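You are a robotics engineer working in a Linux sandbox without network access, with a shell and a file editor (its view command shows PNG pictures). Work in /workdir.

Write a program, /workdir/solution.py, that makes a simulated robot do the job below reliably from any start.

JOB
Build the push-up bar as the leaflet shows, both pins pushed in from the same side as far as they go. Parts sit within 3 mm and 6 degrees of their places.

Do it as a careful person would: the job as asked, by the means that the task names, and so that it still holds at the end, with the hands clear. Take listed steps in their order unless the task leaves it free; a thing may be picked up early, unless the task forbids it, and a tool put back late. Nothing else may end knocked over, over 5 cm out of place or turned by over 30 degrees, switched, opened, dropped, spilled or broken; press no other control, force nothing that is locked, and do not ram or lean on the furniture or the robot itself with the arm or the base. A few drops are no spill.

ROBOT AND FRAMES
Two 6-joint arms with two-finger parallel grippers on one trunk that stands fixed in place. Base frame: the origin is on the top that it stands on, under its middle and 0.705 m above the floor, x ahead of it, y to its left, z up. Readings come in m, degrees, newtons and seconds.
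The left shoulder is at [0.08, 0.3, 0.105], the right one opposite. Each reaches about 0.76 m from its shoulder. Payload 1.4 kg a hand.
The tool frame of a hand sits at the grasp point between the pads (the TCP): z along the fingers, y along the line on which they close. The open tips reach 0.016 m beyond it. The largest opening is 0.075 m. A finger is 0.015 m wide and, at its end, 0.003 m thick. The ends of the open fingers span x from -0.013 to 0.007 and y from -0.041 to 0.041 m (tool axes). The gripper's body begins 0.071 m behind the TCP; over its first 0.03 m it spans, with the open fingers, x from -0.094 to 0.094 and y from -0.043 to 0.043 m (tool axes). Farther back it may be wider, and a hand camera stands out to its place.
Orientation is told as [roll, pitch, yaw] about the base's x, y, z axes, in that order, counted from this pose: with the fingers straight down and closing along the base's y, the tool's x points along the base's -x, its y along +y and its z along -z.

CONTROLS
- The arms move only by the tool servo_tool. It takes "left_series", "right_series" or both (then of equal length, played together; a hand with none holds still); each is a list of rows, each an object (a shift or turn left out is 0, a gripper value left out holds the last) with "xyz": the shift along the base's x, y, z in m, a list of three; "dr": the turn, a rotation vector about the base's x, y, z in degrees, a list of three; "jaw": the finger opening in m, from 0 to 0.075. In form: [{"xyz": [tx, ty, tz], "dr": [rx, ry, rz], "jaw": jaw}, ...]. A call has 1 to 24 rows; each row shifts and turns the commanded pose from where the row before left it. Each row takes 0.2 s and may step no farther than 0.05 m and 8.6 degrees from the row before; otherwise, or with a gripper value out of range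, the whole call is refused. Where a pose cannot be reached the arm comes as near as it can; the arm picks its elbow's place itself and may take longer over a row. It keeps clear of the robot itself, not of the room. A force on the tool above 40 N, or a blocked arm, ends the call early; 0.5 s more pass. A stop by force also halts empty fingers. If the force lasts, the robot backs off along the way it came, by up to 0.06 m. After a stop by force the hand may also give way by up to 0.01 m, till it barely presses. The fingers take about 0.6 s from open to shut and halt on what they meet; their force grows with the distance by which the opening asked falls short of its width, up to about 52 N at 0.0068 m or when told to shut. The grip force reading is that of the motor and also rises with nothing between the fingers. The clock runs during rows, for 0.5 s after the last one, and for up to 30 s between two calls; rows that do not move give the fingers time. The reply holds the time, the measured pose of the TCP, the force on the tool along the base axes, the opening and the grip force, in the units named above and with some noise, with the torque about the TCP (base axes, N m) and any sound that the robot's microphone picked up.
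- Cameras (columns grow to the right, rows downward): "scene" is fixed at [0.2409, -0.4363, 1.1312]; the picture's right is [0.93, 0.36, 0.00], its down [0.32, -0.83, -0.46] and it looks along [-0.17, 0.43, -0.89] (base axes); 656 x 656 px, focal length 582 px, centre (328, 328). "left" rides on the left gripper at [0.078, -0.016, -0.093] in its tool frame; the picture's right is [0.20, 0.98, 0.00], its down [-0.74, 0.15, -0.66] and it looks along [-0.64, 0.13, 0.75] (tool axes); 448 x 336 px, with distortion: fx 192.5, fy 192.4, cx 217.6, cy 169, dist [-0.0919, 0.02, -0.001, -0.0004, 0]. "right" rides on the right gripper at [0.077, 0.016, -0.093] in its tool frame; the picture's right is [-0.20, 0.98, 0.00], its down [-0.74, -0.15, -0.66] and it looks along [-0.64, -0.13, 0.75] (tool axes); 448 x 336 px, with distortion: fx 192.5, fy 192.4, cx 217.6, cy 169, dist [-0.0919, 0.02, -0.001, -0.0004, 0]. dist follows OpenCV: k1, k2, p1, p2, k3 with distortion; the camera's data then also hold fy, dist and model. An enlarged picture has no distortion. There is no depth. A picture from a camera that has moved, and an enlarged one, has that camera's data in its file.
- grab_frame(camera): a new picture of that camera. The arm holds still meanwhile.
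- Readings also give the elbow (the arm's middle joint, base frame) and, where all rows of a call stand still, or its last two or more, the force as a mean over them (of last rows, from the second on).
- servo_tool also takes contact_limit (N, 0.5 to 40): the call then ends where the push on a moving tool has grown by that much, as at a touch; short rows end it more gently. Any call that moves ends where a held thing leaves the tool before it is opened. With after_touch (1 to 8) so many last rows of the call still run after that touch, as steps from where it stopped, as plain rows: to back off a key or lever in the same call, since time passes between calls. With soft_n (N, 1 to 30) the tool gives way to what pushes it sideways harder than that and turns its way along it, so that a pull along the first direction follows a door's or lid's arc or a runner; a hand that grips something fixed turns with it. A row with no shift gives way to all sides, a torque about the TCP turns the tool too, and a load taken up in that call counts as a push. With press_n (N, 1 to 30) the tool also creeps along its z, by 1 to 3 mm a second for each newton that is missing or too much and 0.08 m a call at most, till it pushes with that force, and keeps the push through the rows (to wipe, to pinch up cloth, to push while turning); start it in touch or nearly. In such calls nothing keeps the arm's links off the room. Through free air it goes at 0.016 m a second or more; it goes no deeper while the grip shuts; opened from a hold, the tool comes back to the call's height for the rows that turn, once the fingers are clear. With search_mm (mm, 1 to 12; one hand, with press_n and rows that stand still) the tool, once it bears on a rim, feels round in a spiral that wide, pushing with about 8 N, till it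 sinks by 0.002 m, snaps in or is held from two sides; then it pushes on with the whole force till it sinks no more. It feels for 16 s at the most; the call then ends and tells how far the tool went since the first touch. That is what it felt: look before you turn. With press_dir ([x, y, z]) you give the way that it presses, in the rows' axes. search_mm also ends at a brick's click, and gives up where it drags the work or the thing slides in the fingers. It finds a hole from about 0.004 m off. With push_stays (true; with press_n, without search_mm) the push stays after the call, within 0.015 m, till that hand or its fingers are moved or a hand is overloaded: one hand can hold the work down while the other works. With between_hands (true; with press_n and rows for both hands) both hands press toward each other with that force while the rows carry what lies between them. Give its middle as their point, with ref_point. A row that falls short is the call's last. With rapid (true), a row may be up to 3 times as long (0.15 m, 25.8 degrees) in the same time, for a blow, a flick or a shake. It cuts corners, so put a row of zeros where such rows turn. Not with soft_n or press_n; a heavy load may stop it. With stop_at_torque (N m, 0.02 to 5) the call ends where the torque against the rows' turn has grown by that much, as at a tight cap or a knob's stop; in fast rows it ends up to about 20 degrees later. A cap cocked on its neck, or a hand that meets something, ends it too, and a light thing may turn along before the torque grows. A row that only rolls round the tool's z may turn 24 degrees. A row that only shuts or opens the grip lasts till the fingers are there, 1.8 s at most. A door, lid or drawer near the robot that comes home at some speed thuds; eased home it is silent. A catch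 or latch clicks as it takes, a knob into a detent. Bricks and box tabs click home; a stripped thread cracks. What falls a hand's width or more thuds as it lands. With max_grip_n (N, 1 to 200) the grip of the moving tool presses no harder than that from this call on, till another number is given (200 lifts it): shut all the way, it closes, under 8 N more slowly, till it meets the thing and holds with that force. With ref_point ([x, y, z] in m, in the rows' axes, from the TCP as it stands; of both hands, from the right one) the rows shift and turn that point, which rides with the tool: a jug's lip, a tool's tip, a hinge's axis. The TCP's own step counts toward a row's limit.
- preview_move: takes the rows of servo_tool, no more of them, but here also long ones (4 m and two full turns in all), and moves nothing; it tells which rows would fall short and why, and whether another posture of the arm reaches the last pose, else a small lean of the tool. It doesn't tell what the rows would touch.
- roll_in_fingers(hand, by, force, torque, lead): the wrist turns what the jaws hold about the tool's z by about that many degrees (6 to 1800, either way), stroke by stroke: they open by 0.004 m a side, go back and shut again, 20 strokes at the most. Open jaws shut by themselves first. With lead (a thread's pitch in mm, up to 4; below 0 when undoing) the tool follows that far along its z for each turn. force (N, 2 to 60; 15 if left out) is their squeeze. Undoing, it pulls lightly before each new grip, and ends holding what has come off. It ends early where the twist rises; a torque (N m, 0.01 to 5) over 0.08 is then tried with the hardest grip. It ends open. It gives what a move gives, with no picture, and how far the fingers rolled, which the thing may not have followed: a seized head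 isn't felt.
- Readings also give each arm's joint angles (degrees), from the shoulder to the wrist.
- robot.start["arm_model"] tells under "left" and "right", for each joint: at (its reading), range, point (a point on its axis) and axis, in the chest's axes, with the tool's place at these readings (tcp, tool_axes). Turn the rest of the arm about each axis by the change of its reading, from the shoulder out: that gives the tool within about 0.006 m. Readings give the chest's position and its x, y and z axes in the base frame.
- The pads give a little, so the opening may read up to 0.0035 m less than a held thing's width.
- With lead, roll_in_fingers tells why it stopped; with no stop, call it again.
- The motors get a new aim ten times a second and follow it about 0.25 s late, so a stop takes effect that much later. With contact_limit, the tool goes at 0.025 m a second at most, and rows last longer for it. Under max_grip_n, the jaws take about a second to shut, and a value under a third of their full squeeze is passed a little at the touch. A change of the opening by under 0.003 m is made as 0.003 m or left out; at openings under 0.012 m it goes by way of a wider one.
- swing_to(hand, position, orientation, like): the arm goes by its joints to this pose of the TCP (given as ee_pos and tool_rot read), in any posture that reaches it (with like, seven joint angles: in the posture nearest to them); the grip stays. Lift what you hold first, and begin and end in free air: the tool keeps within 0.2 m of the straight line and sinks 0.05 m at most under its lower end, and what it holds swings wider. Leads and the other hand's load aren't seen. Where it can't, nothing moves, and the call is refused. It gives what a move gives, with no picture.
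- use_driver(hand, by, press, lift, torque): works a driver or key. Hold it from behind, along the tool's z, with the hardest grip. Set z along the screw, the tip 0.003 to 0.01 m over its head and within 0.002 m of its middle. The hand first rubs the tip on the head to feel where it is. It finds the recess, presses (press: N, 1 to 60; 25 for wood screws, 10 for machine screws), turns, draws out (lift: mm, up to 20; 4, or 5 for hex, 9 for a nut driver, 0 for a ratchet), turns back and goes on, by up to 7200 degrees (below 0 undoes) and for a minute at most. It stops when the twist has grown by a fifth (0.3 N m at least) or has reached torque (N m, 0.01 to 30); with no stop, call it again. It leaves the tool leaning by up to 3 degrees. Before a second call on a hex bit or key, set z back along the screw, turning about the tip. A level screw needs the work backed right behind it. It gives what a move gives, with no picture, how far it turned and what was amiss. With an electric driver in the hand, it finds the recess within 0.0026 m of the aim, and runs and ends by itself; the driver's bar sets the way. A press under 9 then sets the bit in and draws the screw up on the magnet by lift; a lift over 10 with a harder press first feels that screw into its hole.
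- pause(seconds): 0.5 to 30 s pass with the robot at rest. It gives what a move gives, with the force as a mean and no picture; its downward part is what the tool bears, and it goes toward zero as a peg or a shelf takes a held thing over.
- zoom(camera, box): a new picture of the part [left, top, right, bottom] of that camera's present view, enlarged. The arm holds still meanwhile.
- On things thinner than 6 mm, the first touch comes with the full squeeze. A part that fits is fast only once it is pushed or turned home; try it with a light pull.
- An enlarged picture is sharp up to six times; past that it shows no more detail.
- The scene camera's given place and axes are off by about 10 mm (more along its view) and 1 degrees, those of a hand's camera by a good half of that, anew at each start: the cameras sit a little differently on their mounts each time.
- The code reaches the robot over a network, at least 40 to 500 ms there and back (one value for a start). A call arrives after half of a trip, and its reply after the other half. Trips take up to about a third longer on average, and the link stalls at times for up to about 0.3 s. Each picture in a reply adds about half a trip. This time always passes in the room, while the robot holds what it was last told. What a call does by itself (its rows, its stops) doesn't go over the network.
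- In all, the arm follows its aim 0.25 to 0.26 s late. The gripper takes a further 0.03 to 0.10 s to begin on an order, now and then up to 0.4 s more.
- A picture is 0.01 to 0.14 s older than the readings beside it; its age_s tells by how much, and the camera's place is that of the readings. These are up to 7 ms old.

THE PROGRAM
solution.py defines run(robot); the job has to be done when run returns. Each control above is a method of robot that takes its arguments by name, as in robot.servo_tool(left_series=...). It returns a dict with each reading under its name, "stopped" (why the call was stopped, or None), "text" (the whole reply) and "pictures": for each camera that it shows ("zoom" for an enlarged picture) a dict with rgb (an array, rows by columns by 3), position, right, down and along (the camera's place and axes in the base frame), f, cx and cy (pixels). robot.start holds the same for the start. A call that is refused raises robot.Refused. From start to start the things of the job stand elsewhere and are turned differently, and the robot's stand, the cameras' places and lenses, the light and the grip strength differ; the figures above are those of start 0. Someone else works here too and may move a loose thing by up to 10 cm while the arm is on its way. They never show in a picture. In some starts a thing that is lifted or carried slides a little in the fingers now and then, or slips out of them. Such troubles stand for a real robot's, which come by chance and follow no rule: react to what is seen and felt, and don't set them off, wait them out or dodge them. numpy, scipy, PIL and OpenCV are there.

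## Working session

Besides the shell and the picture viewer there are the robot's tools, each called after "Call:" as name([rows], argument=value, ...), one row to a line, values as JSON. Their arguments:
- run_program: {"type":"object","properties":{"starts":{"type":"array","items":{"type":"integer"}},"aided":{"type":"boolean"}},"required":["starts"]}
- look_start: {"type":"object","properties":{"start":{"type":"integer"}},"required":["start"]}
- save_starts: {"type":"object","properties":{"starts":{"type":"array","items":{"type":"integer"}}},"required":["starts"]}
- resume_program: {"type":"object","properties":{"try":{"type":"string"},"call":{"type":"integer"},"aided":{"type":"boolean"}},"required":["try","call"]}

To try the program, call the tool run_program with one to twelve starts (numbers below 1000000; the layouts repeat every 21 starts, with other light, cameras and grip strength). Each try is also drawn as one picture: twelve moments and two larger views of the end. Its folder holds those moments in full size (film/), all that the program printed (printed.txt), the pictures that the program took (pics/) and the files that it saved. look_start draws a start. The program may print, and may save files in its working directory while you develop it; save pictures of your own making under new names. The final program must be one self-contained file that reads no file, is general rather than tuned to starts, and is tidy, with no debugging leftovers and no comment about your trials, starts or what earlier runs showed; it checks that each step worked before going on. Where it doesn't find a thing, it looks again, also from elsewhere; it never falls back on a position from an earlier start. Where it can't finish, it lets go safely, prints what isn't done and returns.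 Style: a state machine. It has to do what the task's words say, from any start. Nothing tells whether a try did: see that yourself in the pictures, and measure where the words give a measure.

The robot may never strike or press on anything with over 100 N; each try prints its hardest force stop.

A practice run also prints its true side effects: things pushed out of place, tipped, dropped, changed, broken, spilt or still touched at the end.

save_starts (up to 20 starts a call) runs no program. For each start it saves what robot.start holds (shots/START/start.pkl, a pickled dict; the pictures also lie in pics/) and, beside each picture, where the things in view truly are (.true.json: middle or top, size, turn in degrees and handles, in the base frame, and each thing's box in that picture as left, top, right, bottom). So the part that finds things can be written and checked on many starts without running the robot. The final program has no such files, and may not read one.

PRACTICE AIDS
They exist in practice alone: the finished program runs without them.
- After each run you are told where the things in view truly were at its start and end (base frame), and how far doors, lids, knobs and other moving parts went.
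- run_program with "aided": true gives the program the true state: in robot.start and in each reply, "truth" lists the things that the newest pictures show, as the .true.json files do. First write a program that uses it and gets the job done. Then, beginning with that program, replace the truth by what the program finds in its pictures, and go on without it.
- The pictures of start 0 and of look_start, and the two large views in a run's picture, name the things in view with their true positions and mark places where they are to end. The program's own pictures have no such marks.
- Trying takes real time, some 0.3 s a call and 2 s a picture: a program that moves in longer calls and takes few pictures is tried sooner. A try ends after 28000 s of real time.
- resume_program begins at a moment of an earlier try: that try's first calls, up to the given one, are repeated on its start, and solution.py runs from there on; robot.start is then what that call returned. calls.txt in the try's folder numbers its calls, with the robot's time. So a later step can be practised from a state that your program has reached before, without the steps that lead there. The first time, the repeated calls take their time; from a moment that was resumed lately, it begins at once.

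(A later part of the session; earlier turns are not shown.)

Call:
run_program(starts=[110,114,119,120,121,122,123,124,106,108,115,118], aided=true)

```text
start 110: the program ran to its end; ended at 764 s after 446 calls; force stops 0; side effects: none; picture: runs/026_start110/film.png
truly, at the start (base frame, m): bar sole middle [0.16, -0.044, 0.012], turned 35.0 degrees; grip bar middle [0.451, 0.163, 0.022], turned 50.0 degrees; bar upright middle [0.3, 0.153, 0.063], turned 50.0 degrees; locking pin middle [0.393, 0.264, 0.041], turned 50.0 degrees; bar upright middle [0.345, 0.207, 0.063], turned 50.0 degrees; locking pin middle [0.435, 0.314, 0.041], turned 50.0 degrees; bar tray middle [0.409, 0.198, 0.014], turned 50.0 degrees; coffee pad middle [0.371, 0.513, 0.018], turned 135.0 degrees; coffee pad middle [0.371, 0.513, 0.006], turned 135.0 degrees; coffee mill middle [0.516, 0.502, 0.083], turned 45.0 degrees; coffee mill crank middle [0.564, 0.549, 0.198], turned to 0.0 degrees (shut 0.0, open 360.0); coffee carafe middle [0.335, 0.623, 0.058], turned -55.0 degrees; coffee dripper middle [0.333, 0.626, 0.159], turned -55.0 degrees; cup of coffee beans middle [0.544, 0.629, 0.035], turned 135.0 degrees
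truly, at the end (base frame, m): bar sole middle [0.16, -0.044, 0.012], turned 35.0 degrees; grip bar middle [0.16, -0.044, 0.102], turned 35.0 degrees; bar upright middle [0.074, -0.105, 0.066], turned -145.0 degrees; locking pin middle [0.077, -0.11, 0.101], turned 35.0 degrees; bar upright middle [0.246, 0.017, 0.066], turned 36.0 degrees; locking pin middle [0.249, 0.012, 0.101], turned 36.0 degrees; coffee dripper middle [0.333, 0.626, 0.159], turned -55.0 degrees; coffee carafe middle [0.335, 0.623, 0.058], turned -55.0 degrees; coffee pad middle [0.371, 0.513, 0.018], turned 135.0 degrees; coffee pad middle [0.371, 0.513, 0.006], turned 135.0 degrees; coffee mill crank middle [0.564, 0.549, 0.198], turned to 0.0 degrees (shut 0.0, open 360.0); coffee mill middle [0.516, 0.502, 0.083], turned 45.0 degrees; coffee mill drawer middle [0.532, 0.486, 0.032], slid to 0.0 (shut 0.0, open 0.075); cup of coffee beans middle [0.544, 0.629, 0.035], turned 135.0 degrees; bar tray middle [0.41, 0.198, 0.014], turned 50.0 degrees
truly, parts that move: coffee mill crank turns from 0 (shut) to 360 (open) degrees: 0 at the start, 0 to 0 on the way, 0 at the end; coffee mill drawer slides from 0 (shut) to 75 (open) mm: 0 at the start, 0 to 0 on the way, 0 at the end
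  SETBACK #69 Setback dropped on purpose
  SETBACK #114 Setback dropped on purpose
  SETBACK #291 Setback dropped on purpose
  SETBACK #354 Setback dropped on purpose
The push-up bar is built, with both pins pushed home from the same side.

start 114: the program ran to its end; ended at 1316 s after 762 calls; force stops 0; side effects: none; picture: runs/026_start114/film.png
truly, at the start (base frame, m): bar sole middle [0.169, -0.046, 0.012], turned 48.0 degrees; grip bar middle [0.441, 0.153, 0.022], turned 35.0 degrees; bar upright middle [0.292, 0.184, 0.063], turned 35.0 degrees; locking pin middle [0.411, 0.267, 0.041], turned 35.0 degrees; bar upright middle [0.35, 0.224, 0.063], turned 35.0 degrees; locking pin middle [0.465, 0.304, 0.041], turned 35.0 degrees; bar tray middle [0.41, 0.199, 0.014], turned 35.0 degrees; coffee pad middle [0.371, 0.513, 0.018], turned 135.0 degrees; coffee pad middle [0.371, 0.513, 0.006], turned 135.0 degrees; coffee mill middle [0.516, 0.502, 0.083], turned 45.0 degrees; coffee mill drawer middle [0.532, 0.486, 0.032], slid to 0.0 (shut 0.0, open 0.075); coffee mill crank middle [0.564, 0.549, 0.198], turned to 0.0 degrees (shut 0.0, open 360.0); coffee dripper middle [0.333, 0.626, 0.159], turned -55.0 degrees; coffee carafe middle [0.335, 0.623, 0.058], turned -55.0 degrees; cup of coffee beans middle [0.544, 0.629, 0.035], turned 135.0 degrees; mug middle [0.662, 0.583, 0.046], turned -75.0 degrees
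truly, at the end (base frame, m): bar sole middle [0.169, -0.046, 0.012], turned 48.0 degrees; grip bar middle [0.169, -0.046, 0.102], turned -132.0 degrees; bar upright middle [0.099, -0.124, 0.066], turned -131.0 degrees; locking pin middle [0.104, -0.128, 0.101], turned 49.0 degrees; bar upright middle [0.239, 0.032, 0.066], turned 48.0 degrees; locking pin middle [0.244, 0.028, 0.101], turned 48.0 degrees; coffee dripper middle [0.333, 0.626, 0.159], turned -55.0 degrees; coffee carafe middle [0.335, 0.623, 0.058], turned -55.0 degrees; coffee pad middle [0.371, 0.513, 0.018], turned 135.0 degrees; coffee pad middle [0.371, 0.513, 0.006], turned 135.0 degrees; coffee mill crank middle [0.564, 0.549, 0.198], turned to 0.0 degrees (shut 0.0, open 360.0); coffee mill middle [0.516, 0.502, 0.083], turned 45.0 degrees; coffee mill drawer middle [0.532, 0.486, 0.032], slid to 0.0 (shut 0.0, open 0.075); cup of coffee beans middle [0.544, 0.629, 0.035], turned 135.0 degrees; bar tray middle [0.41, 0.198, 0.014], turned 35.0 degrees; kitchen scale middle [0.488, 0.785, 0.009], turned 45.0 degrees
truly, parts that move: coffee mill drawer slides from 0 (shut) to 75 (open) mm: 0 at the start, 0 to 0 on the way, 0 at the end; coffee mill crank turns from 0 (shut) to 360 (open) degrees: 0 at the start, 0 to 0 on the way, 0 at the end
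  SETBACK #37 Setback the upright has slid in the fingers
  SETBACK #67 Setback dropped on purpose
  SETBACK #95 Setback the upright is not between the fingers
  SETBACK #230 Setback dropped on purpose
  SETBACK #257 Setback the grip bar has slid in the fingers
  SETBACK #284 Setback the grip bar has slid in the fingers
  SETBACK #311 Setback the grip bar has slid in the fingers
  SETBACK #339 Setback the grip bar has slid in the fingers
  SETBACK #418 Setback dropped on purpose
  SETBACK #451 Setback the left arm was stopped: stopped in row 6 (left hand): the held thing left the tool; the commanded pose is now the measured one
  SETBACK #509 Setback the pin has slid in the fingers
  SETBACK #651 Setback the left arm was stopped: stopped in row 6 (left hand): the held thing left the tool; the commanded pose is now the measured one
The push-up bar is built, with both pins pushed home from the same side.

start 119: the program ran to its end; ended at 934 s after 585 calls; force stops 0; side effects: none; picture: runs/026_start119/film.png
truly, at the start (base frame, m): bar sole middle [0.247, 0.038, 0.012], turned 24.0 degrees; grip bar middle [0.51, 0.231, 0.022], turned 41.0 degrees; bar upright middle [0.359, 0.246, 0.063], turned 41.0 degrees; locking pin middle [0.469, 0.341, 0.041], turned 41.0 degrees; bar upright middle [0.412, 0.292, 0.063], turned 41.0 degrees; locking pin middle [0.518, 0.383, 0.041], turned 41.0 degrees; bar tray middle [0.474, 0.273, 0.014], turned 41.0 degrees; coffee pad middle [0.442, 0.583, 0.018], turned 135.0 degrees; coffee pad middle [0.442, 0.583, 0.006], turned 135.0 degrees; coffee mill middle [0.587, 0.573, 0.083], turned 45.0 degrees; coffee mill crank middle [0.634, 0.62, 0.198], turned to 0.0 degrees (shut 0.0, open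 360.0); coffee carafe middle [0.406, 0.693, 0.058], turned -55.0 degrees
truly, at the end (base frame, m): bar sole middle [0.247, 0.038, 0.012], turned 24.0 degrees; grip bar middle [0.248, 0.038, 0.102], turned -155.0 degrees; bar upright middle [0.152, -0.006, 0.066], turned 25.0 degrees; locking pin middle [0.154, -0.011, 0.101], turned 25.0 degrees; bar upright middle [0.343, 0.082, 0.066], turned 25.0 degrees; locking pin middle [0.518, 0.381, 0.041], turned 30.0 degrees; coffee carafe middle [0.406, 0.693, 0.058], turned -55.0 degrees; coffee pad middle [0.442, 0.583, 0.018], turned 135.0 degrees; coffee pad middle [0.442, 0.583, 0.006], turned 135.0 degrees; coffee mill middle [0.587, 0.573, 0.083], turned 45.0 degrees; coffee mill crank middle [0.634, 0.62, 0.198], turned to 0.0 degrees (shut 0.0, open 360.0); bar tray middle [0.474, 0.273, 0.014], turned 41.0 degrees
truly, parts that move: coffee mill crank turns from 0 (shut) to 360 (open) degrees: 0 at the start, 0 to 0 on the way, 0 at the end; coffee mill drawer slides from 0 (shut) to 75 (open) mm: 0 at the start, 0 to 0 on the way, 0 at the end
  SETBACK #39 Setback the upright has slid in the fingers
  SETBACK #109 Setback dropped on purpose
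  SETBACK #171 Setback the grip bar has slid in the fingers
  SETBACK #199 Setback the grip bar has slid in the fingers
  SETBACK #228 Setback the grip bar has slid in the fingers
  SETBACK #256 Setback the grip bar has slid in the fingers
  SETBACK #286 Setback the grip bar has slid in the fingers
  SETBACK #314 Setback the grip bar has slid in the fingers
  SETBACK #343 Setback the grip bar has slid in the fingers
  SETBACK #399 Setback the grip bar is not home
  SETBACK #450 Setback dropped on purpose
  SETBACK #566 Setback the place for the pin is out of reach
  SETBACK #566 Setback the place for the pin is out of reach
  SETBACK #573 Setback no way to bring the pin to its place
  SETBACK #580 Setback no way to bring the pin to its place
Not done: second pin (no way to bring the pin to its place).

start 120: the program ran to its end; ended at 850 s after 400 calls; force stops 0; side effects: pb bar on the floor; picture: runs/026_start120/film.png
truly, at the start (base frame, m): bar sole middle [0.175, -0.031, 0.012], turned 47.0 degrees; grip bar middle [0.445, 0.173, 0.022], turned 41.0 degrees; bar upright middle [0.294, 0.186, 0.063], turned 41.0 degrees; locking pin middle [0.402, 0.282, 0.041], turned 41.0 degrees; bar upright middle [0.346, 0.232, 0.063], turned 41.0 degrees; locking pin middle [0.451, 0.325, 0.041], turned 41.0 degrees; bar tray middle [0.409, 0.214, 0.014], turned 41.0 degrees; coffee pad middle [0.371, 0.513, 0.018], turned 135.0 degrees; coffee pad middle [0.371, 0.513, 0.006], turned 135.0 degrees; coffee mill middle [0.516, 0.502, 0.083], turned 45.0 degrees; coffee mill drawer middle [0.532, 0.486, 0.032], slid to 0.0 (shut 0.0, open 0.075); coffee mill crank middle [0.564, 0.549, 0.198], turned to 0.0 degrees (shut 0.0, open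 360.0); coffee dripper middle [0.333, 0.626, 0.159], turned -55.0 degrees; cup of coffee beans middle [0.544, 0.629, 0.035], turned 135.0 degrees; mug middle [0.662, 0.583, 0.046], turned -75.0 degrees
truly, at the end (base frame, m): bar sole middle [0.175, -0.031, 0.012], turned 47.0 degrees; grip bar middle [0.669, -1.031, -0.687], turned 74.0 degrees; bar upright middle [0.103, -0.108, 0.066], turned -134.0 degrees; locking pin middle [0.402, 0.282, 0.041], turned 41.0 degrees; bar upright middle [0.247, 0.045, 0.066], turned 48.0 degrees; locking pin middle [0.451, 0.325, 0.041], turned 41.0 degrees; coffee dripper middle [0.333, 0.626, 0.159], turned -55.0 degrees; coffee carafe middle [0.335, 0.623, 0.058], turned -55.0 degrees; coffee pad middle [0.371, 0.513, 0.018], turned 135.0 degrees; coffee pad middle [0.371, 0.513, 0.006], turned 135.0 degrees; coffee mill crank middle [0.564, 0.549, 0.198], turned to 0.0 degrees (shut 0.0, open 360.0); coffee mill middle [0.516, 0.502, 0.083], turned 45.0 degrees; coffee mill drawer middle [0.532, 0.486, 0.032], slid to 0.0 (shut 0.0, open 0.075); cup of coffee beans middle [0.544, 0.629, 0.035], turned 135.0 degrees; bar tray middle [0.409, 0.214, 0.014], turned 41.0 degrees; kitchen scale middle [0.488, 0.785, 0.009], turned 45.0 degrees
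truly, parts that move: coffee mill drawer slides from 0 (shut) to 75 (open) mm: 0 at the start, 0 to 0 on the way, 0 at the end; coffee mill crank turns from 0 (shut) to 360 (open) degrees: 0 at the start, 0 to 0 on the way, 0 at the end
  SETBACK #37 Setback dropped on purpose
  SETBACK #62 Setback the left arm was stopped: stopped in row 8 (left hand): the held thing left the tool; the commanded pose is now the measured one
  SETBACK #153 Setback the upright has slid in the fingers
  SETBACK #219 Setback dropped on purpose
  SETBACK #275 Setback the grip bar does not go in
  SETBACK #287 Setback the left arm was stopped: stopped in row 14 (left hand): the held thing left the tool; the commanded pose is now the measured one
  SETBACK #345 Setback the grip bar is nowhere to be seen
  SETBACK #400 Setback the grip bar is nowhere to be seen
Not done: grip bar, first pin, second pin (the grip bar is nowhere to be seen).

start 121: the program ran to its end; ended at 1052 s after 599 calls; force stops 0; side effects: none; picture: runs/026_start121/film.png
truly, at the start (base frame, m): bar sole middle [0.235, 0.0, 0.012], turned 38.0 degrees; grip bar middle [0.483, 0.196, 0.022], turned 45.0 degrees; bar upright middle [0.331, 0.199, 0.063], turned 45.0 degrees; locking pin middle [0.433, 0.302, 0.041], turned 45.0 degrees; bar upright middle [0.378, 0.248, 0.064], turned 45.0 degrees; locking pin middle [0.479, 0.348, 0.041], turned 45.0 degrees; bar tray middle [0.444, 0.235, 0.014], turned 45.0 degrees; coffee pad middle [0.407, 0.548, 0.018], turned 135.0 degrees; coffee pad middle [0.407, 0.548, 0.006], turned 135.0 degrees; coffee mill middle [0.552, 0.537, 0.083], turned 45.0 degrees; coffee mill drawer middle [0.567, 0.522, 0.032], slid to 0.0 (shut 0.0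, open 0.075); coffee mill crank middle [0.599, 0.585, 0.198], turned to 0.0 degrees (shut 0.0, open 360.0); coffee carafe middle [0.37, 0.658, 0.058], turned -55.0 degrees; hiding cup middle [0.461, 0.218, -0.29], turned 135.0 degrees; cup of coffee beans middle [0.58, 0.665, 0.035], turned 135.0 degrees; treat tray middle [0.427, 0.337, -0.317], turned 135.0 degrees
truly, at the end (base frame, m): bar sole middle [0.224, -0.008, 0.012], turned 34.0 degrees; grip bar middle [0.224, -0.007, 0.102], turned 35.0 degrees; bar upright middle [0.137, -0.067, 0.066], turned -145.0 degrees; locking pin middle [0.14, -0.072, 0.101], turned 34.0 degrees; bar upright middle [0.311, 0.052, 0.066], turned 34.0 degrees; locking pin middle [0.314, 0.047, 0.101], turned -146.0 degrees; coffee carafe middle [0.37, 0.658, 0.058], turned -55.0 degrees; coffee pad middle [0.407, 0.548, 0.018], turned 135.0 degrees; coffee pad middle [0.407, 0.548, 0.006], turned 135.0 degrees; coffee mill crank middle [0.599, 0.585, 0.198], turned to 0.0 degrees (shut 0.0, open 360.0); coffee mill middle [0.552, 0.537, 0.083], turned 45.0 degrees; coffee mill drawer middle [0.567, 0.522, 0.032], slid to 0.0 (shut 0.0, open 0.075); cup of coffee beans middle [0.58, 0.665, 0.035], turned 135.0 degrees
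truly, parts that move: coffee mill drawer slides from 0 (shut) to 75 (open) mm: 0 at the start, 0 to 0 on the way, 0 at the end; coffee mill crank turns from 0 (shut) to 360 (open) degrees: 0 at the start, 0 to 0 on the way, 0 at the end
  SETBACK #40 Setback the upright has slid in the fingers
  SETBACK #70 Setback dropped on purpose
  SETBACK #71 Setback the left arm was stopped: stopped in row 10 (left hand): the held thing left the tool; the commanded pose is now the measured one
  SETBACK #202 Setback dropped on purpose
  SETBACK #297 Setback dropped on purpose
  SETBACK #453 Setback dropped on purpose
  SETBACK #541 Setback the second pin does not go in
The push-up bar is built, with both pins pushed home from the same side.

start 122: the program ran to its end; ended at 1548 s after 649 calls; force stops 0; side effects: pb pin1 is still touched; picture: runs/026_start122/film.png
truly, at the start (base frame, m): bar sole middle [0.152, -0.072, 0.012], turned 26.0 degrees; grip bar middle [0.44, 0.168, 0.022], turned 43.0 degrees; bar upright middle [0.288, 0.177, 0.063], turned 43.0 degrees; locking pin middle [0.395, 0.276, 0.041], turned 43.0 degrees; bar upright middle [0.34, 0.225, 0.063], turned 43.0 degrees; locking pin middle [0.443, 0.32, 0.041], turned 43.0 degrees; bar tray middle [0.403, 0.208, 0.014], turned 43.0 degrees; coffee pad middle [0.371, 0.513, 0.018], turned 135.0 degrees; coffee pad middle [0.371, 0.513, 0.006], turned 135.0 degrees; coffee mill middle [0.516, 0.502, 0.083], turned 45.0 degrees; coffee mill crank middle [0.564, 0.549, 0.198], turned to 0.0 degrees (shut 0.0, open 360.0); coffee dripper middle [0.333, 0.626, 0.159], turned -55.0 degrees; coffee carafe middle [0.335, 0.623, 0.058], turned -55.0 degrees; cup of coffee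 beans middle [0.544, 0.629, 0.035], turned 135.0 degrees; mug middle [0.662, 0.583, 0.046], turned -75.0 degrees
truly, at the end (base frame, m): bar sole middle [0.152, -0.072, 0.012], turned 26.0 degrees; grip bar middle [0.151, -0.072, 0.102], turned 26.0 degrees; bar upright middle [0.058, -0.119, 0.066], turned -154.0 degrees; locking pin middle [0.06, -0.124, 0.101], turned -154.0 degrees; bar upright middle [0.246, -0.025, 0.066], turned 26.0 degrees; locking pin middle [0.423, 0.151, 0.011], turned -32.0 degrees; bar tray middle [0.403, 0.208, 0.014], turned 43.0 degrees; coffee mill drawer middle [0.532, 0.486, 0.032], slid to 0.0 (shut 0.0, open 0.075); coffee pad middle [0.371, 0.513, 0.018], turned 135.0 degrees; coffee pad middle [0.371, 0.513, 0.006], turned 135.0 degrees; coffee mill middle [0.516, 0.502, 0.083], turned 45.0 degrees
truly, parts that move: coffee mill crank turns from 0 (shut) to 360 (open) degrees: 0 at the start, 0 to 0 on the way, 0 at the end; coffee mill drawer slides from 0 (shut) to 75 (open) mm: 0 at the start, 0 to 0 on the way, 0 at the end
  SETBACK #38 Setback the upright has slid in the fingers
  SETBACK #66 Setback dropped on purpose
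  SETBACK #182 Setback the grip bar has slid in the fingers
  SETBACK #209 Setback the grip bar has slid in the fingers
  SETBACK #237 Setback the grip bar has slid in the fingers
  SETBACK #265 Setback the grip bar has slid in the fingers
  SETBACK #449 Setback dropped on purpose
  SETBACK #497 Setback dropped on purpose
  SETBACK #543 Setback the right arm cannot reach there
  SETBACK #571 Setback the pin has slid in the fingers
  SETBACK #622 Setback the pin has slid in the fingers
SETBACK dev time guard

start 123: the program ran to its end; ended at 792 s after 453 calls; force stops 0; side effects: none; picture: runs/026_start123/film.png
truly, at the start (base frame, m): bar sole middle [0.151, -0.054, 0.012], turned 30.0 degrees; grip bar middle [0.463, 0.156, 0.022], turned 38.0 degrees; bar upright middle [0.312, 0.177, 0.063], turned 38.0 degrees; locking pin middle [0.426, 0.267, 0.041], turned 38.0 degrees; bar upright middle [0.367, 0.221, 0.063], turned 38.0 degrees; locking pin middle [0.477, 0.308, 0.041], turned 38.0 degrees; bar tray middle [0.429, 0.199, 0.014], turned 38.0 degrees; coffee pad middle [0.371, 0.513, 0.018], turned 135.0 degrees; coffee mill middle [0.516, 0.502, 0.083], turned 45.0 degrees; coffee pad middle [0.371, 0.513, 0.006], turned 135.0 degrees; coffee mill drawer middle [0.532, 0.486, 0.032], slid to 0.0 (shut 0.0, open 0.075); coffee mill crank middle [0.564, 0.549, 0.198], turned to 0.0 degrees (shut 0.0, open 360.0); coffee dripper middle [0.333, 0.626, 0.159], turned -55.0 degrees; coffee carafe middle [0.335, 0.623, 0.058], turned -55.0 degrees; cup of coffee beans middle [0.544, 0.629, 0.035], turned 135.0 degrees; mug middle [0.662, 0.583, 0.046], turned -75.0 degrees
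truly, at the end (base frame, m): bar sole middle [0.151, -0.054, 0.012], turned 30.0 degrees; grip bar middle [0.15, -0.054, 0.102], turned -150.0 degrees; bar upright middle [0.06, -0.107, 0.066], turned -150.0 degrees; locking pin middle [0.108, -0.182, 0.007], turned 17.0 degrees; bar upright middle [0.241, -0.001, 0.066], turned -150.0 degrees; locking pin middle [0.477, 0.307, 0.041], turned 39.0 degrees; coffee dripper middle [0.333, 0.626, 0.159], turned -55.0 degrees; coffee carafe middle [0.335, 0.623, 0.058], turned -55.0 degrees; coffee pad middle [0.371, 0.513, 0.018], turned 135.0 degrees; coffee pad middle [0.371, 0.513, 0.006], turned 135.0 degrees; coffee mill crank middle [0.564, 0.549, 0.198], turned to 0.0 degrees (shut 0.0, open 360.0); coffee mill middle [0.516, 0.502, 0.083], turned 45.0 degrees; coffee mill drawer middle [0.532, 0.486, 0.032], slid to 0.0 (shut 0.0, open 0.075); cup of coffee beans middle [0.544, 0.629, 0.035], turned 135.0 degrees; bar tray middle [0.429, 0.199, 0.014], turned 39.0 degrees
truly, parts that move: coffee mill drawer slides from 0 (shut) to 75 (open) mm: 0 at the start, 0 to 0 on the way, 0 at the end; coffee mill crank turns from 0 (shut) to 360 (open) degrees: 0 at the start, 0 to 0 on the way, 0 at the end
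  SETBACK #40 Setback the upright has slid in the fingers
  SETBACK #102 Setback dropped on purpose
  SETBACK #212 Setback the grip bar has slid in the fingers
  SETBACK #240 Setback the grip bar has slid in the fingers
  SETBACK #268 Setback the grip bar has slid in the fingers
  SETBACK #296 Setback the grip bar has slid in the fingers
  SETBACK #324 Setback the grip bar has slid in the fingers
  SETBACK #417 Setback dropped on purpose
  SETBACK #437 Setback no way to bring the pin to its place
  SETBACK #445 Setback no way to bring the pin to its place
  SETBACK #453 Setback no way to bring the pin to its place
Not done: first pin, second pin (no way to bring the pin to its place).

start 124: the program ran to its end; ended at 729 s after 418 calls; force stops 0; side effects: none; picture: runs/026_start124/film.png
truly, at the start (base frame, m): bar sole middle [0.218, 0.035, 0.012], turned 32.0 degrees; grip bar middle [0.518, 0.231, 0.022], turned 45.0 degrees; bar upright middle [0.366, 0.235, 0.063], turned 45.0 degrees; locking pin middle [0.469, 0.337, 0.041], turned 45.0 degrees; bar upright middle [0.416, 0.284, 0.063], turned 45.0 degrees; locking pin middle [0.515, 0.383, 0.041], turned 45.0 degrees; bar tray middle [0.479, 0.27, 0.014], turned 45.0 degrees; coffee pad middle [0.442, 0.583, 0.018], turned 135.0 degrees; coffee pad middle [0.442, 0.583, 0.006], turned 135.0 degrees; coffee mill middle [0.587, 0.573, 0.083], turned 45.0 degrees; coffee mill crank middle [0.634, 0.62, 0.198], turned to 0.0 degrees (shut 0.0, open 360.0); coffee carafe middle [0.406, 0.693, 0.058], turned -55.0 degrees
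truly, at the end (base frame, m): bar sole middle [0.218, 0.035, 0.012], turned 32.0 degrees; grip bar middle [0.218, 0.035, 0.102], turned 32.0 degrees; bar upright middle [0.129, -0.021, 0.066], turned 32.0 degrees; locking pin middle [0.133, -0.026, 0.101], turned -148.0 degrees; bar upright middle [0.307, 0.091, 0.066], turned 31.0 degrees; locking pin middle [0.216, 0.103, 0.007], turned -39.0 degrees; coffee carafe middle [0.406, 0.693, 0.058], turned -55.0 degrees; coffee pad middle [0.442, 0.583, 0.018], turned 135.0 degrees; coffee pad middle [0.442, 0.583, 0.006], turned 135.0 degrees; coffee mill middle [0.587, 0.573, 0.083], turned 45.0 degrees; coffee mill crank middle [0.634, 0.62, 0.198], turned to 0.0 degrees (shut 0.0, open 360.0); bar tray middle [0.481, 0.268, 0.014], turned 45.0 degrees
truly, parts that move: coffee mill crank turns from 0 (shut) to 360 (open) degrees: 0 at the start, 0 to 0 on the way, 0 at the end; coffee mill drawer slides from 0 (shut) to 75 (open) mm: 0 at the start, 0 to 0 on the way, 0 at the end
  SETBACK #75 Setback dropped on purpose
  SETBACK #131 Setback dropped on purpose
  SETBACK #196 Setback dropped on purpose
  SETBACK #333 Setback dropped on purpose
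  SETBACK #361 Setback not seen as expected: pin
  SETBACK #383 Setback no way to bring the pin to its place
  SETBACK #402 Setback no way to bring the pin to its place
  SETBACK #418 Setback no way to bring the pin to its place
Not done: second pin (no way to bring the pin to its place).

start 106: the program ran to its end; ended at 404 s after 171 calls; force stops 0; side effects: none; picture: runs/026_start106/film.png
truly, at the start (base frame, m): bar sole middle [0.222, 0.054, 0.012], turned 63.0 degrees; grip bar middle [0.517, 0.225, 0.022], turned 41.0 degrees; bar upright middle [0.365, 0.239, 0.063], turned 41.0 degrees; locking pin middle [0.474, 0.334, 0.041], turned 41.0 degrees; bar upright middle [0.418, 0.285, 0.063], turned 41.0 degrees; locking pin middle [0.523, 0.377, 0.041], turned 41.0 degrees; bar tray middle [0.481, 0.267, 0.014], turned 41.0 degrees; coffee pad middle [0.442, 0.583, 0.018], turned 135.0 degrees; coffee pad middle [0.442, 0.583, 0.006], turned 135.0 degrees; coffee mill middle [0.587, 0.573, 0.083], turned 45.0 degrees; coffee mill crank middle [0.634, 0.62, 0.198], turned to 0.0 degrees (shut 0.0, open 360.0); coffee carafe middle [0.406, 0.693, 0.058], turned -55.0 degrees
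truly, at the end (base frame, m): bar sole middle [0.222, 0.054, 0.012], turned 63.0 degrees; grip bar middle [0.517, 0.225, 0.022], turned 41.0 degrees; bar upright middle [0.173, -0.039, 0.066], turned -117.0 degrees; locking pin middle [0.474, 0.334, 0.041], turned 41.0 degrees; bar upright middle [0.34, 0.103, 0.04], turned 85.0 degrees; locking pin middle [0.523, 0.377, 0.041], turned 41.0 degrees; coffee pad middle [0.442, 0.583, 0.018], turned 135.0 degrees; coffee carafe middle [0.406, 0.693, 0.058], turned -55.0 degrees; coffee pad middle [0.442, 0.583, 0.006], turned 135.0 degrees; coffee mill middle [0.587, 0.573, 0.083], turned 45.0 degrees; coffee mill crank middle [0.634, 0.62, 0.198], turned to 0.0 degrees (shut 0.0, open 360.0); bar tray middle [0.481, 0.267, 0.014], turned 41.0 degrees
truly, parts that move: coffee mill crank turns from 0 (shut) to 360 (open) degrees: 0 at the start, 0 to 0 on the way, 0 at the end; coffee mill drawer slides from 0 (shut) to 75 (open) mm: 0 at the start, 0 to 0 on the way, 0 at the end
  SETBACK #77 Setback the upright has slid in the fingers
  SETBACK #111 Setback dropped on purpose
  SETBACK #143 Setback the place for the upright is out of reach
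  SETBACK #143 Setback the place for the upright is out of reach
  SETBACK #151 Setback no way to bring the upright to its place
  SETBACK #158 Setback no way to bring the upright to its place
  SETBACK #165 Setback no way to bring the upright to its place
Not done: second upright, grip bar, first pin, second pin (no way to bring the upright to its place).

start 108: the program ran to its end; ended at 1169 s after 630 calls; force stops 0; side effects: none; picture: runs/026_start108/film.png
truly, at the start (base frame, m): bar sole middle [0.211, -0.041, 0.012], turned 32.0 degrees; grip bar middle [0.455, 0.155, 0.022], turned 41.0 degrees; bar upright middle [0.304, 0.168, 0.063], turned 41.0 degrees; locking pin middle [0.413, 0.264, 0.041], turned 41.0 degrees; bar upright middle [0.356, 0.215, 0.063], turned 41.0 degrees; locking pin middle [0.461, 0.307, 0.041], turned 41.0 degrees; bar tray middle [0.419, 0.197, 0.014], turned 41.0 degrees; coffee pad middle [0.371, 0.513, 0.018], turned 135.0 degrees; coffee pad middle [0.371, 0.513, 0.006], turned 135.0 degrees; coffee mill middle [0.516, 0.502, 0.083], turned 45.0 degrees; coffee mill crank middle [0.564, 0.549, 0.198], turned to 0.0 degrees (shut 0.0, open 360.0); coffee dripper middle [0.333, 0.626, 0.159], turned -55.0 degrees; coffee carafe middle [0.335, 0.623, 0.058], turned -55.0 degrees; cup of coffee beans middle [0.544, 0.629, 0.035], turned 135.0 degrees
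truly, at the end (base frame, m): bar sole middle [0.211, -0.041, 0.012], turned 32.0 degrees; grip bar middle [0.21, -0.041, 0.102], turned 32.0 degrees; bar upright middle [0.121, -0.097, 0.066], turned -148.0 degrees; locking pin middle [0.124, -0.102, 0.101], turned 33.0 degrees; bar upright middle [0.299, 0.015, 0.066], turned -148.0 degrees; locking pin middle [0.302, 0.01, 0.101], turned -148.0 degrees; coffee dripper middle [0.333, 0.626, 0.159], turned -55.0 degrees; coffee carafe middle [0.335, 0.623, 0.058], turned -55.0 degrees; coffee pad middle [0.371, 0.513, 0.018], turned 135.0 degrees; coffee pad middle [0.371, 0.513, 0.006], turned 135.0 degrees; coffee mill crank middle [0.564, 0.549, 0.198], turned to 0.0 degrees (shut 0.0, open 360.0); coffee mill middle [0.516, 0.502, 0.083], turned 45.0 degrees; cup of coffee beans middle [0.544, 0.629, 0.035], turned 135.0 degrees
truly, parts that move: coffee mill crank turns from 0 (shut) to 360 (open) degrees: 0 at the start, 0 to 0 on the way, 0 at the end; coffee mill drawer slides from 0 (shut) to 75 (open) mm: 0 at the start, 0 to 0 on the way, 0 at the end
  SETBACK #38 Setback the upright has slid in the fingers
  SETBACK #97 Setback dropped on purpose
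  SETBACK #187 Setback the grip bar has slid in the fingers
  SETBACK #215 Setback the grip bar has slid in the fingers
  SETBACK #242 Setback the grip bar has slid in the fingers
  SETBACK #270 Setback the grip bar has slid in the fingers
  SETBACK #298 Setback the grip bar has slid in the fingers
  SETBACK #331 Setback the left arm was stopped: stopped in row 8 (left hand): the held thing left the tool; the commanded pose is now the measured one
  SETBACK #402 Setback dropped on purpose
The push-up bar is built, with both pins pushed home from the same side.

start 115: the program ran to its end; ended at 1062 s after 455 calls; force stops 0; side effects: none; picture: runs/026_start115/film.png
truly, at the start (base frame, m): bar sole middle [0.2, 0.026, 0.012], turned 45.0 degrees; grip bar middle [0.514, 0.241, 0.022], turned 48.0 degrees; bar upright middle [0.362, 0.238, 0.063], turned 48.0 degrees; locking pin middle [0.46, 0.345, 0.041], turned 48.0 degrees; bar upright middle [0.409, 0.289, 0.063], turned 48.0 degrees; locking pin middle [0.504, 0.393, 0.041], turned 48.0 degrees; bar tray middle [0.474, 0.278, 0.014], turned 48.0 degrees; coffee pad middle [0.442, 0.583, 0.018], turned 135.0 degrees; coffee pad middle [0.442, 0.583, 0.006], turned 135.0 degrees; coffee mill middle [0.587, 0.573, 0.083], turned 45.0 degrees; coffee mill drawer middle [0.603, 0.557, 0.032], slid to 0.0 (shut 0.0, open 0.075); coffee mill crank middle [0.634, 0.62, 0.198], turned to 0.0 degrees (shut 0.0, open 360.0); coffee dripper middle [0.404, 0.696, 0.159], turned -55.0 degrees; coffee carafe middle [0.406, 0.693, 0.058], turned -55.0 degrees
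truly, at the end (base frame, m): bar sole middle [0.199, 0.027, 0.012], turned 45.0 degrees; grip bar middle [0.2, 0.027, 0.102], turned 45.0 degrees; bar upright middle [0.126, -0.048, 0.066], turned -135.0 degrees; locking pin middle [0.13, -0.052, 0.101], turned 45.0 degrees; bar upright middle [0.273, 0.102, 0.066], turned 45.0 degrees; locking pin middle [0.315, 0.059, 0.007], turned -37.0 degrees; coffee dripper middle [0.404, 0.696, 0.159], turned -55.0 degrees; coffee pad middle [0.442, 0.583, 0.018], turned 135.0 degrees; coffee carafe middle [0.406, 0.693, 0.058], turned -55.0 degrees; coffee pad middle [0.442, 0.583, 0.006], turned 135.0 degrees; bar tray middle [0.474, 0.278, 0.014], turned 48.0 degrees; coffee mill middle [0.587, 0.573, 0.083], turned 45.0 degrees; coffee mill crank middle [0.634, 0.62, 0.198], turned to 0.0 degrees (shut 0.0, open 360.0); coffee mill drawer middle [0.603, 0.557, 0.032], slid to 0.0 (shut 0.0, open 0.075)
truly, parts that move: coffee mill drawer slides from 0 (shut) to 75 (open) mm: 0 at the start, 0 to 0 on the way, 0 at the end; coffee mill crank turns from 0 (shut) to 360 (open) degrees: 0 at the start, 0 to 0 on the way, 0 at the end
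  SETBACK #68 Setback dropped on purpose
  SETBACK #128 Setback dropped on purpose
  SETBACK #156 Setback the grip bar has slid in the fingers
  SETBACK #181 Setback the grip bar has slid in the fingers
  SETBACK #248 Setback the left arm was stopped: stopped in row 7 (left hand): the held thing left the tool; the commanded pose is now the measured one
  SETBACK #276 Setback dropped on purpose
  SETBACK #400 Setback dropped on purpose
  SETBACK #422 Setback the left arm was stopped: stopped in row 8 (left hand): the held thing left the tool; the commanded pose is now the measured one
  SETBACK #439 Setback no way to bring the pin to its place
  SETBACK #447 Setback no way to bring the pin to its place
  SETBACK #455 Setback no way to bring the pin to its place
Not done: second pin (no way to bring the pin to its place).

start 118: the program ran to its end; ended at 721 s after 389 calls; force stops 0; side effects: none; picture: runs/026_start118/film.png
truly, at the start (base frame, m): bar sole middle [0.166, -0.083, 0.012], turned 72.0 degrees; grip bar middle [0.436, 0.143, 0.022], turned 26.0 degrees; bar upright middle [0.293, 0.195, 0.063], turned 26.0 degrees; locking pin middle [0.423, 0.259, 0.041], turned 26.0 degrees; bar upright middle [0.356, 0.226, 0.063], turned 26.0 degrees; locking pin middle [0.482, 0.288, 0.041], turned 26.0 degrees; bar tray middle [0.412, 0.192, 0.014], turned 26.0 degrees; coffee pad middle [0.371, 0.513, 0.018], turned 135.0 degrees; coffee pad middle [0.371, 0.513, 0.006], turned 135.0 degrees; coffee mill middle [0.516, 0.502, 0.083], turned 45.0 degrees; coffee mill drawer middle [0.532, 0.486, 0.032], slid to 0.0 (shut 0.0, open 0.075); coffee mill crank middle [0.564, 0.549, 0.198], turned to 0.0 degrees (shut 0.0, open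 360.0); coffee dripper middle [0.333, 0.626, 0.159], turned -55.0 degrees; coffee carafe middle [0.335, 0.623, 0.058], turned -55.0 degrees; cup of coffee beans middle [0.544, 0.629, 0.035], turned 135.0 degrees
truly, at the end (base frame, m): bar sole middle [0.166, -0.083, 0.012], turned 72.0 degrees; grip bar middle [0.166, -0.082, 0.102], turned -108.0 degrees; bar upright middle [0.133, -0.182, 0.066], turned -108.0 degrees; locking pin middle [0.139, -0.184, 0.101], turned -109.0 degrees; bar upright middle [0.199, 0.017, 0.066], turned -108.0 degrees; locking pin middle [0.48, 0.288, 0.041], turned 37.0 degrees; coffee dripper middle [0.333, 0.626, 0.159], turned -55.0 degrees; coffee carafe middle [0.335, 0.623, 0.058], turned -55.0 degrees; coffee pad middle [0.371, 0.513, 0.018], turned 135.0 degrees; coffee pad middle [0.371, 0.513, 0.006], turned 135.0 degrees; coffee mill crank middle [0.564, 0.549, 0.198], turned to 0.0 degrees (shut 0.0, open 360.0); coffee mill middle [0.516, 0.502, 0.083], turned 45.0 degrees; coffee mill drawer middle [0.532, 0.486, 0.032], slid to 0.0 (shut 0.0, open 0.075); cup of coffee beans middle [0.544, 0.629, 0.035], turned 135.0 degrees; bar tray middle [0.412, 0.192, 0.014], turned 26.0 degrees; kitchen scale middle [0.488, 0.785, 0.009], turned 45.0 degrees
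truly, parts that move: coffee mill drawer slides from 0 (shut) to 75 (open) mm: 0 at the start, 0 to 0 on the way, 0 at the end; coffee mill crank turns from 0 (shut) to 360 (open) degrees: 0 at the start, 0 to 0 on the way, 0 at the end
  SETBACK #37 Setback dropped on purpose
  SETBACK #114 Setback the left arm was stopped: stopped in row 8 (left hand): the held thing left the tool; the commanded pose is now the measured one
  SETBACK #218 Setback the left arm was stopped: stopped in row 6 (left hand): the held thing left the tool; the commanded pose is now the measured one
  SETBACK #336 Setback dropped on purpose
  SETBACK #363 Setback the place for the pin is out of reach
  SETBACK #363 Setback the place for the pin is out of reach
  SETBACK #370 Setback no way to bring the pin to its place
  SETBACK #377 Setback no way to bring the pin to its place
  SETBACK #384 Setback no way to bring the pin to its place
Not done: second pin (no way to bring the pin to its place).
```

```bash
cd /workdir; ls; ls runs | tail -30; wc -l src/*.py
```

```text
mk.sh
old
pics
runs
shots
solution.py
src
start0
tmp
024_start19
024_start21
024_start23
024_start26
024_start27
024_start39
025_start0
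025_start1
025_start10
025_start11
025_start12
025_start13
025_start2
025_start3
025_start4
025_start6
025_start7
025_start8
026_start106
026_start108
026_start110
026_start114
026_start115
026_start118
026_start119
026_start120
026_start121
026_start122
026_start123
026_start124
   195 src/arm.py
    38 src/dev.py
   104 src/devrun.py
    34 src/e4.py
    29 src/e5.py
   129 src/find.py
    27 src/head.py
   624 src/job.py
   133 src/kin.py
   112 src/kinds.py
   249 src/plan.py
   298 src/shapes.py
   322 src/vis.py
   252 src/world.py
     8 src/x1.py
    12 src/x2.py
    18 src/x3.py
    23 src/x4.py
    40 src/x5.py
  2647 total
```

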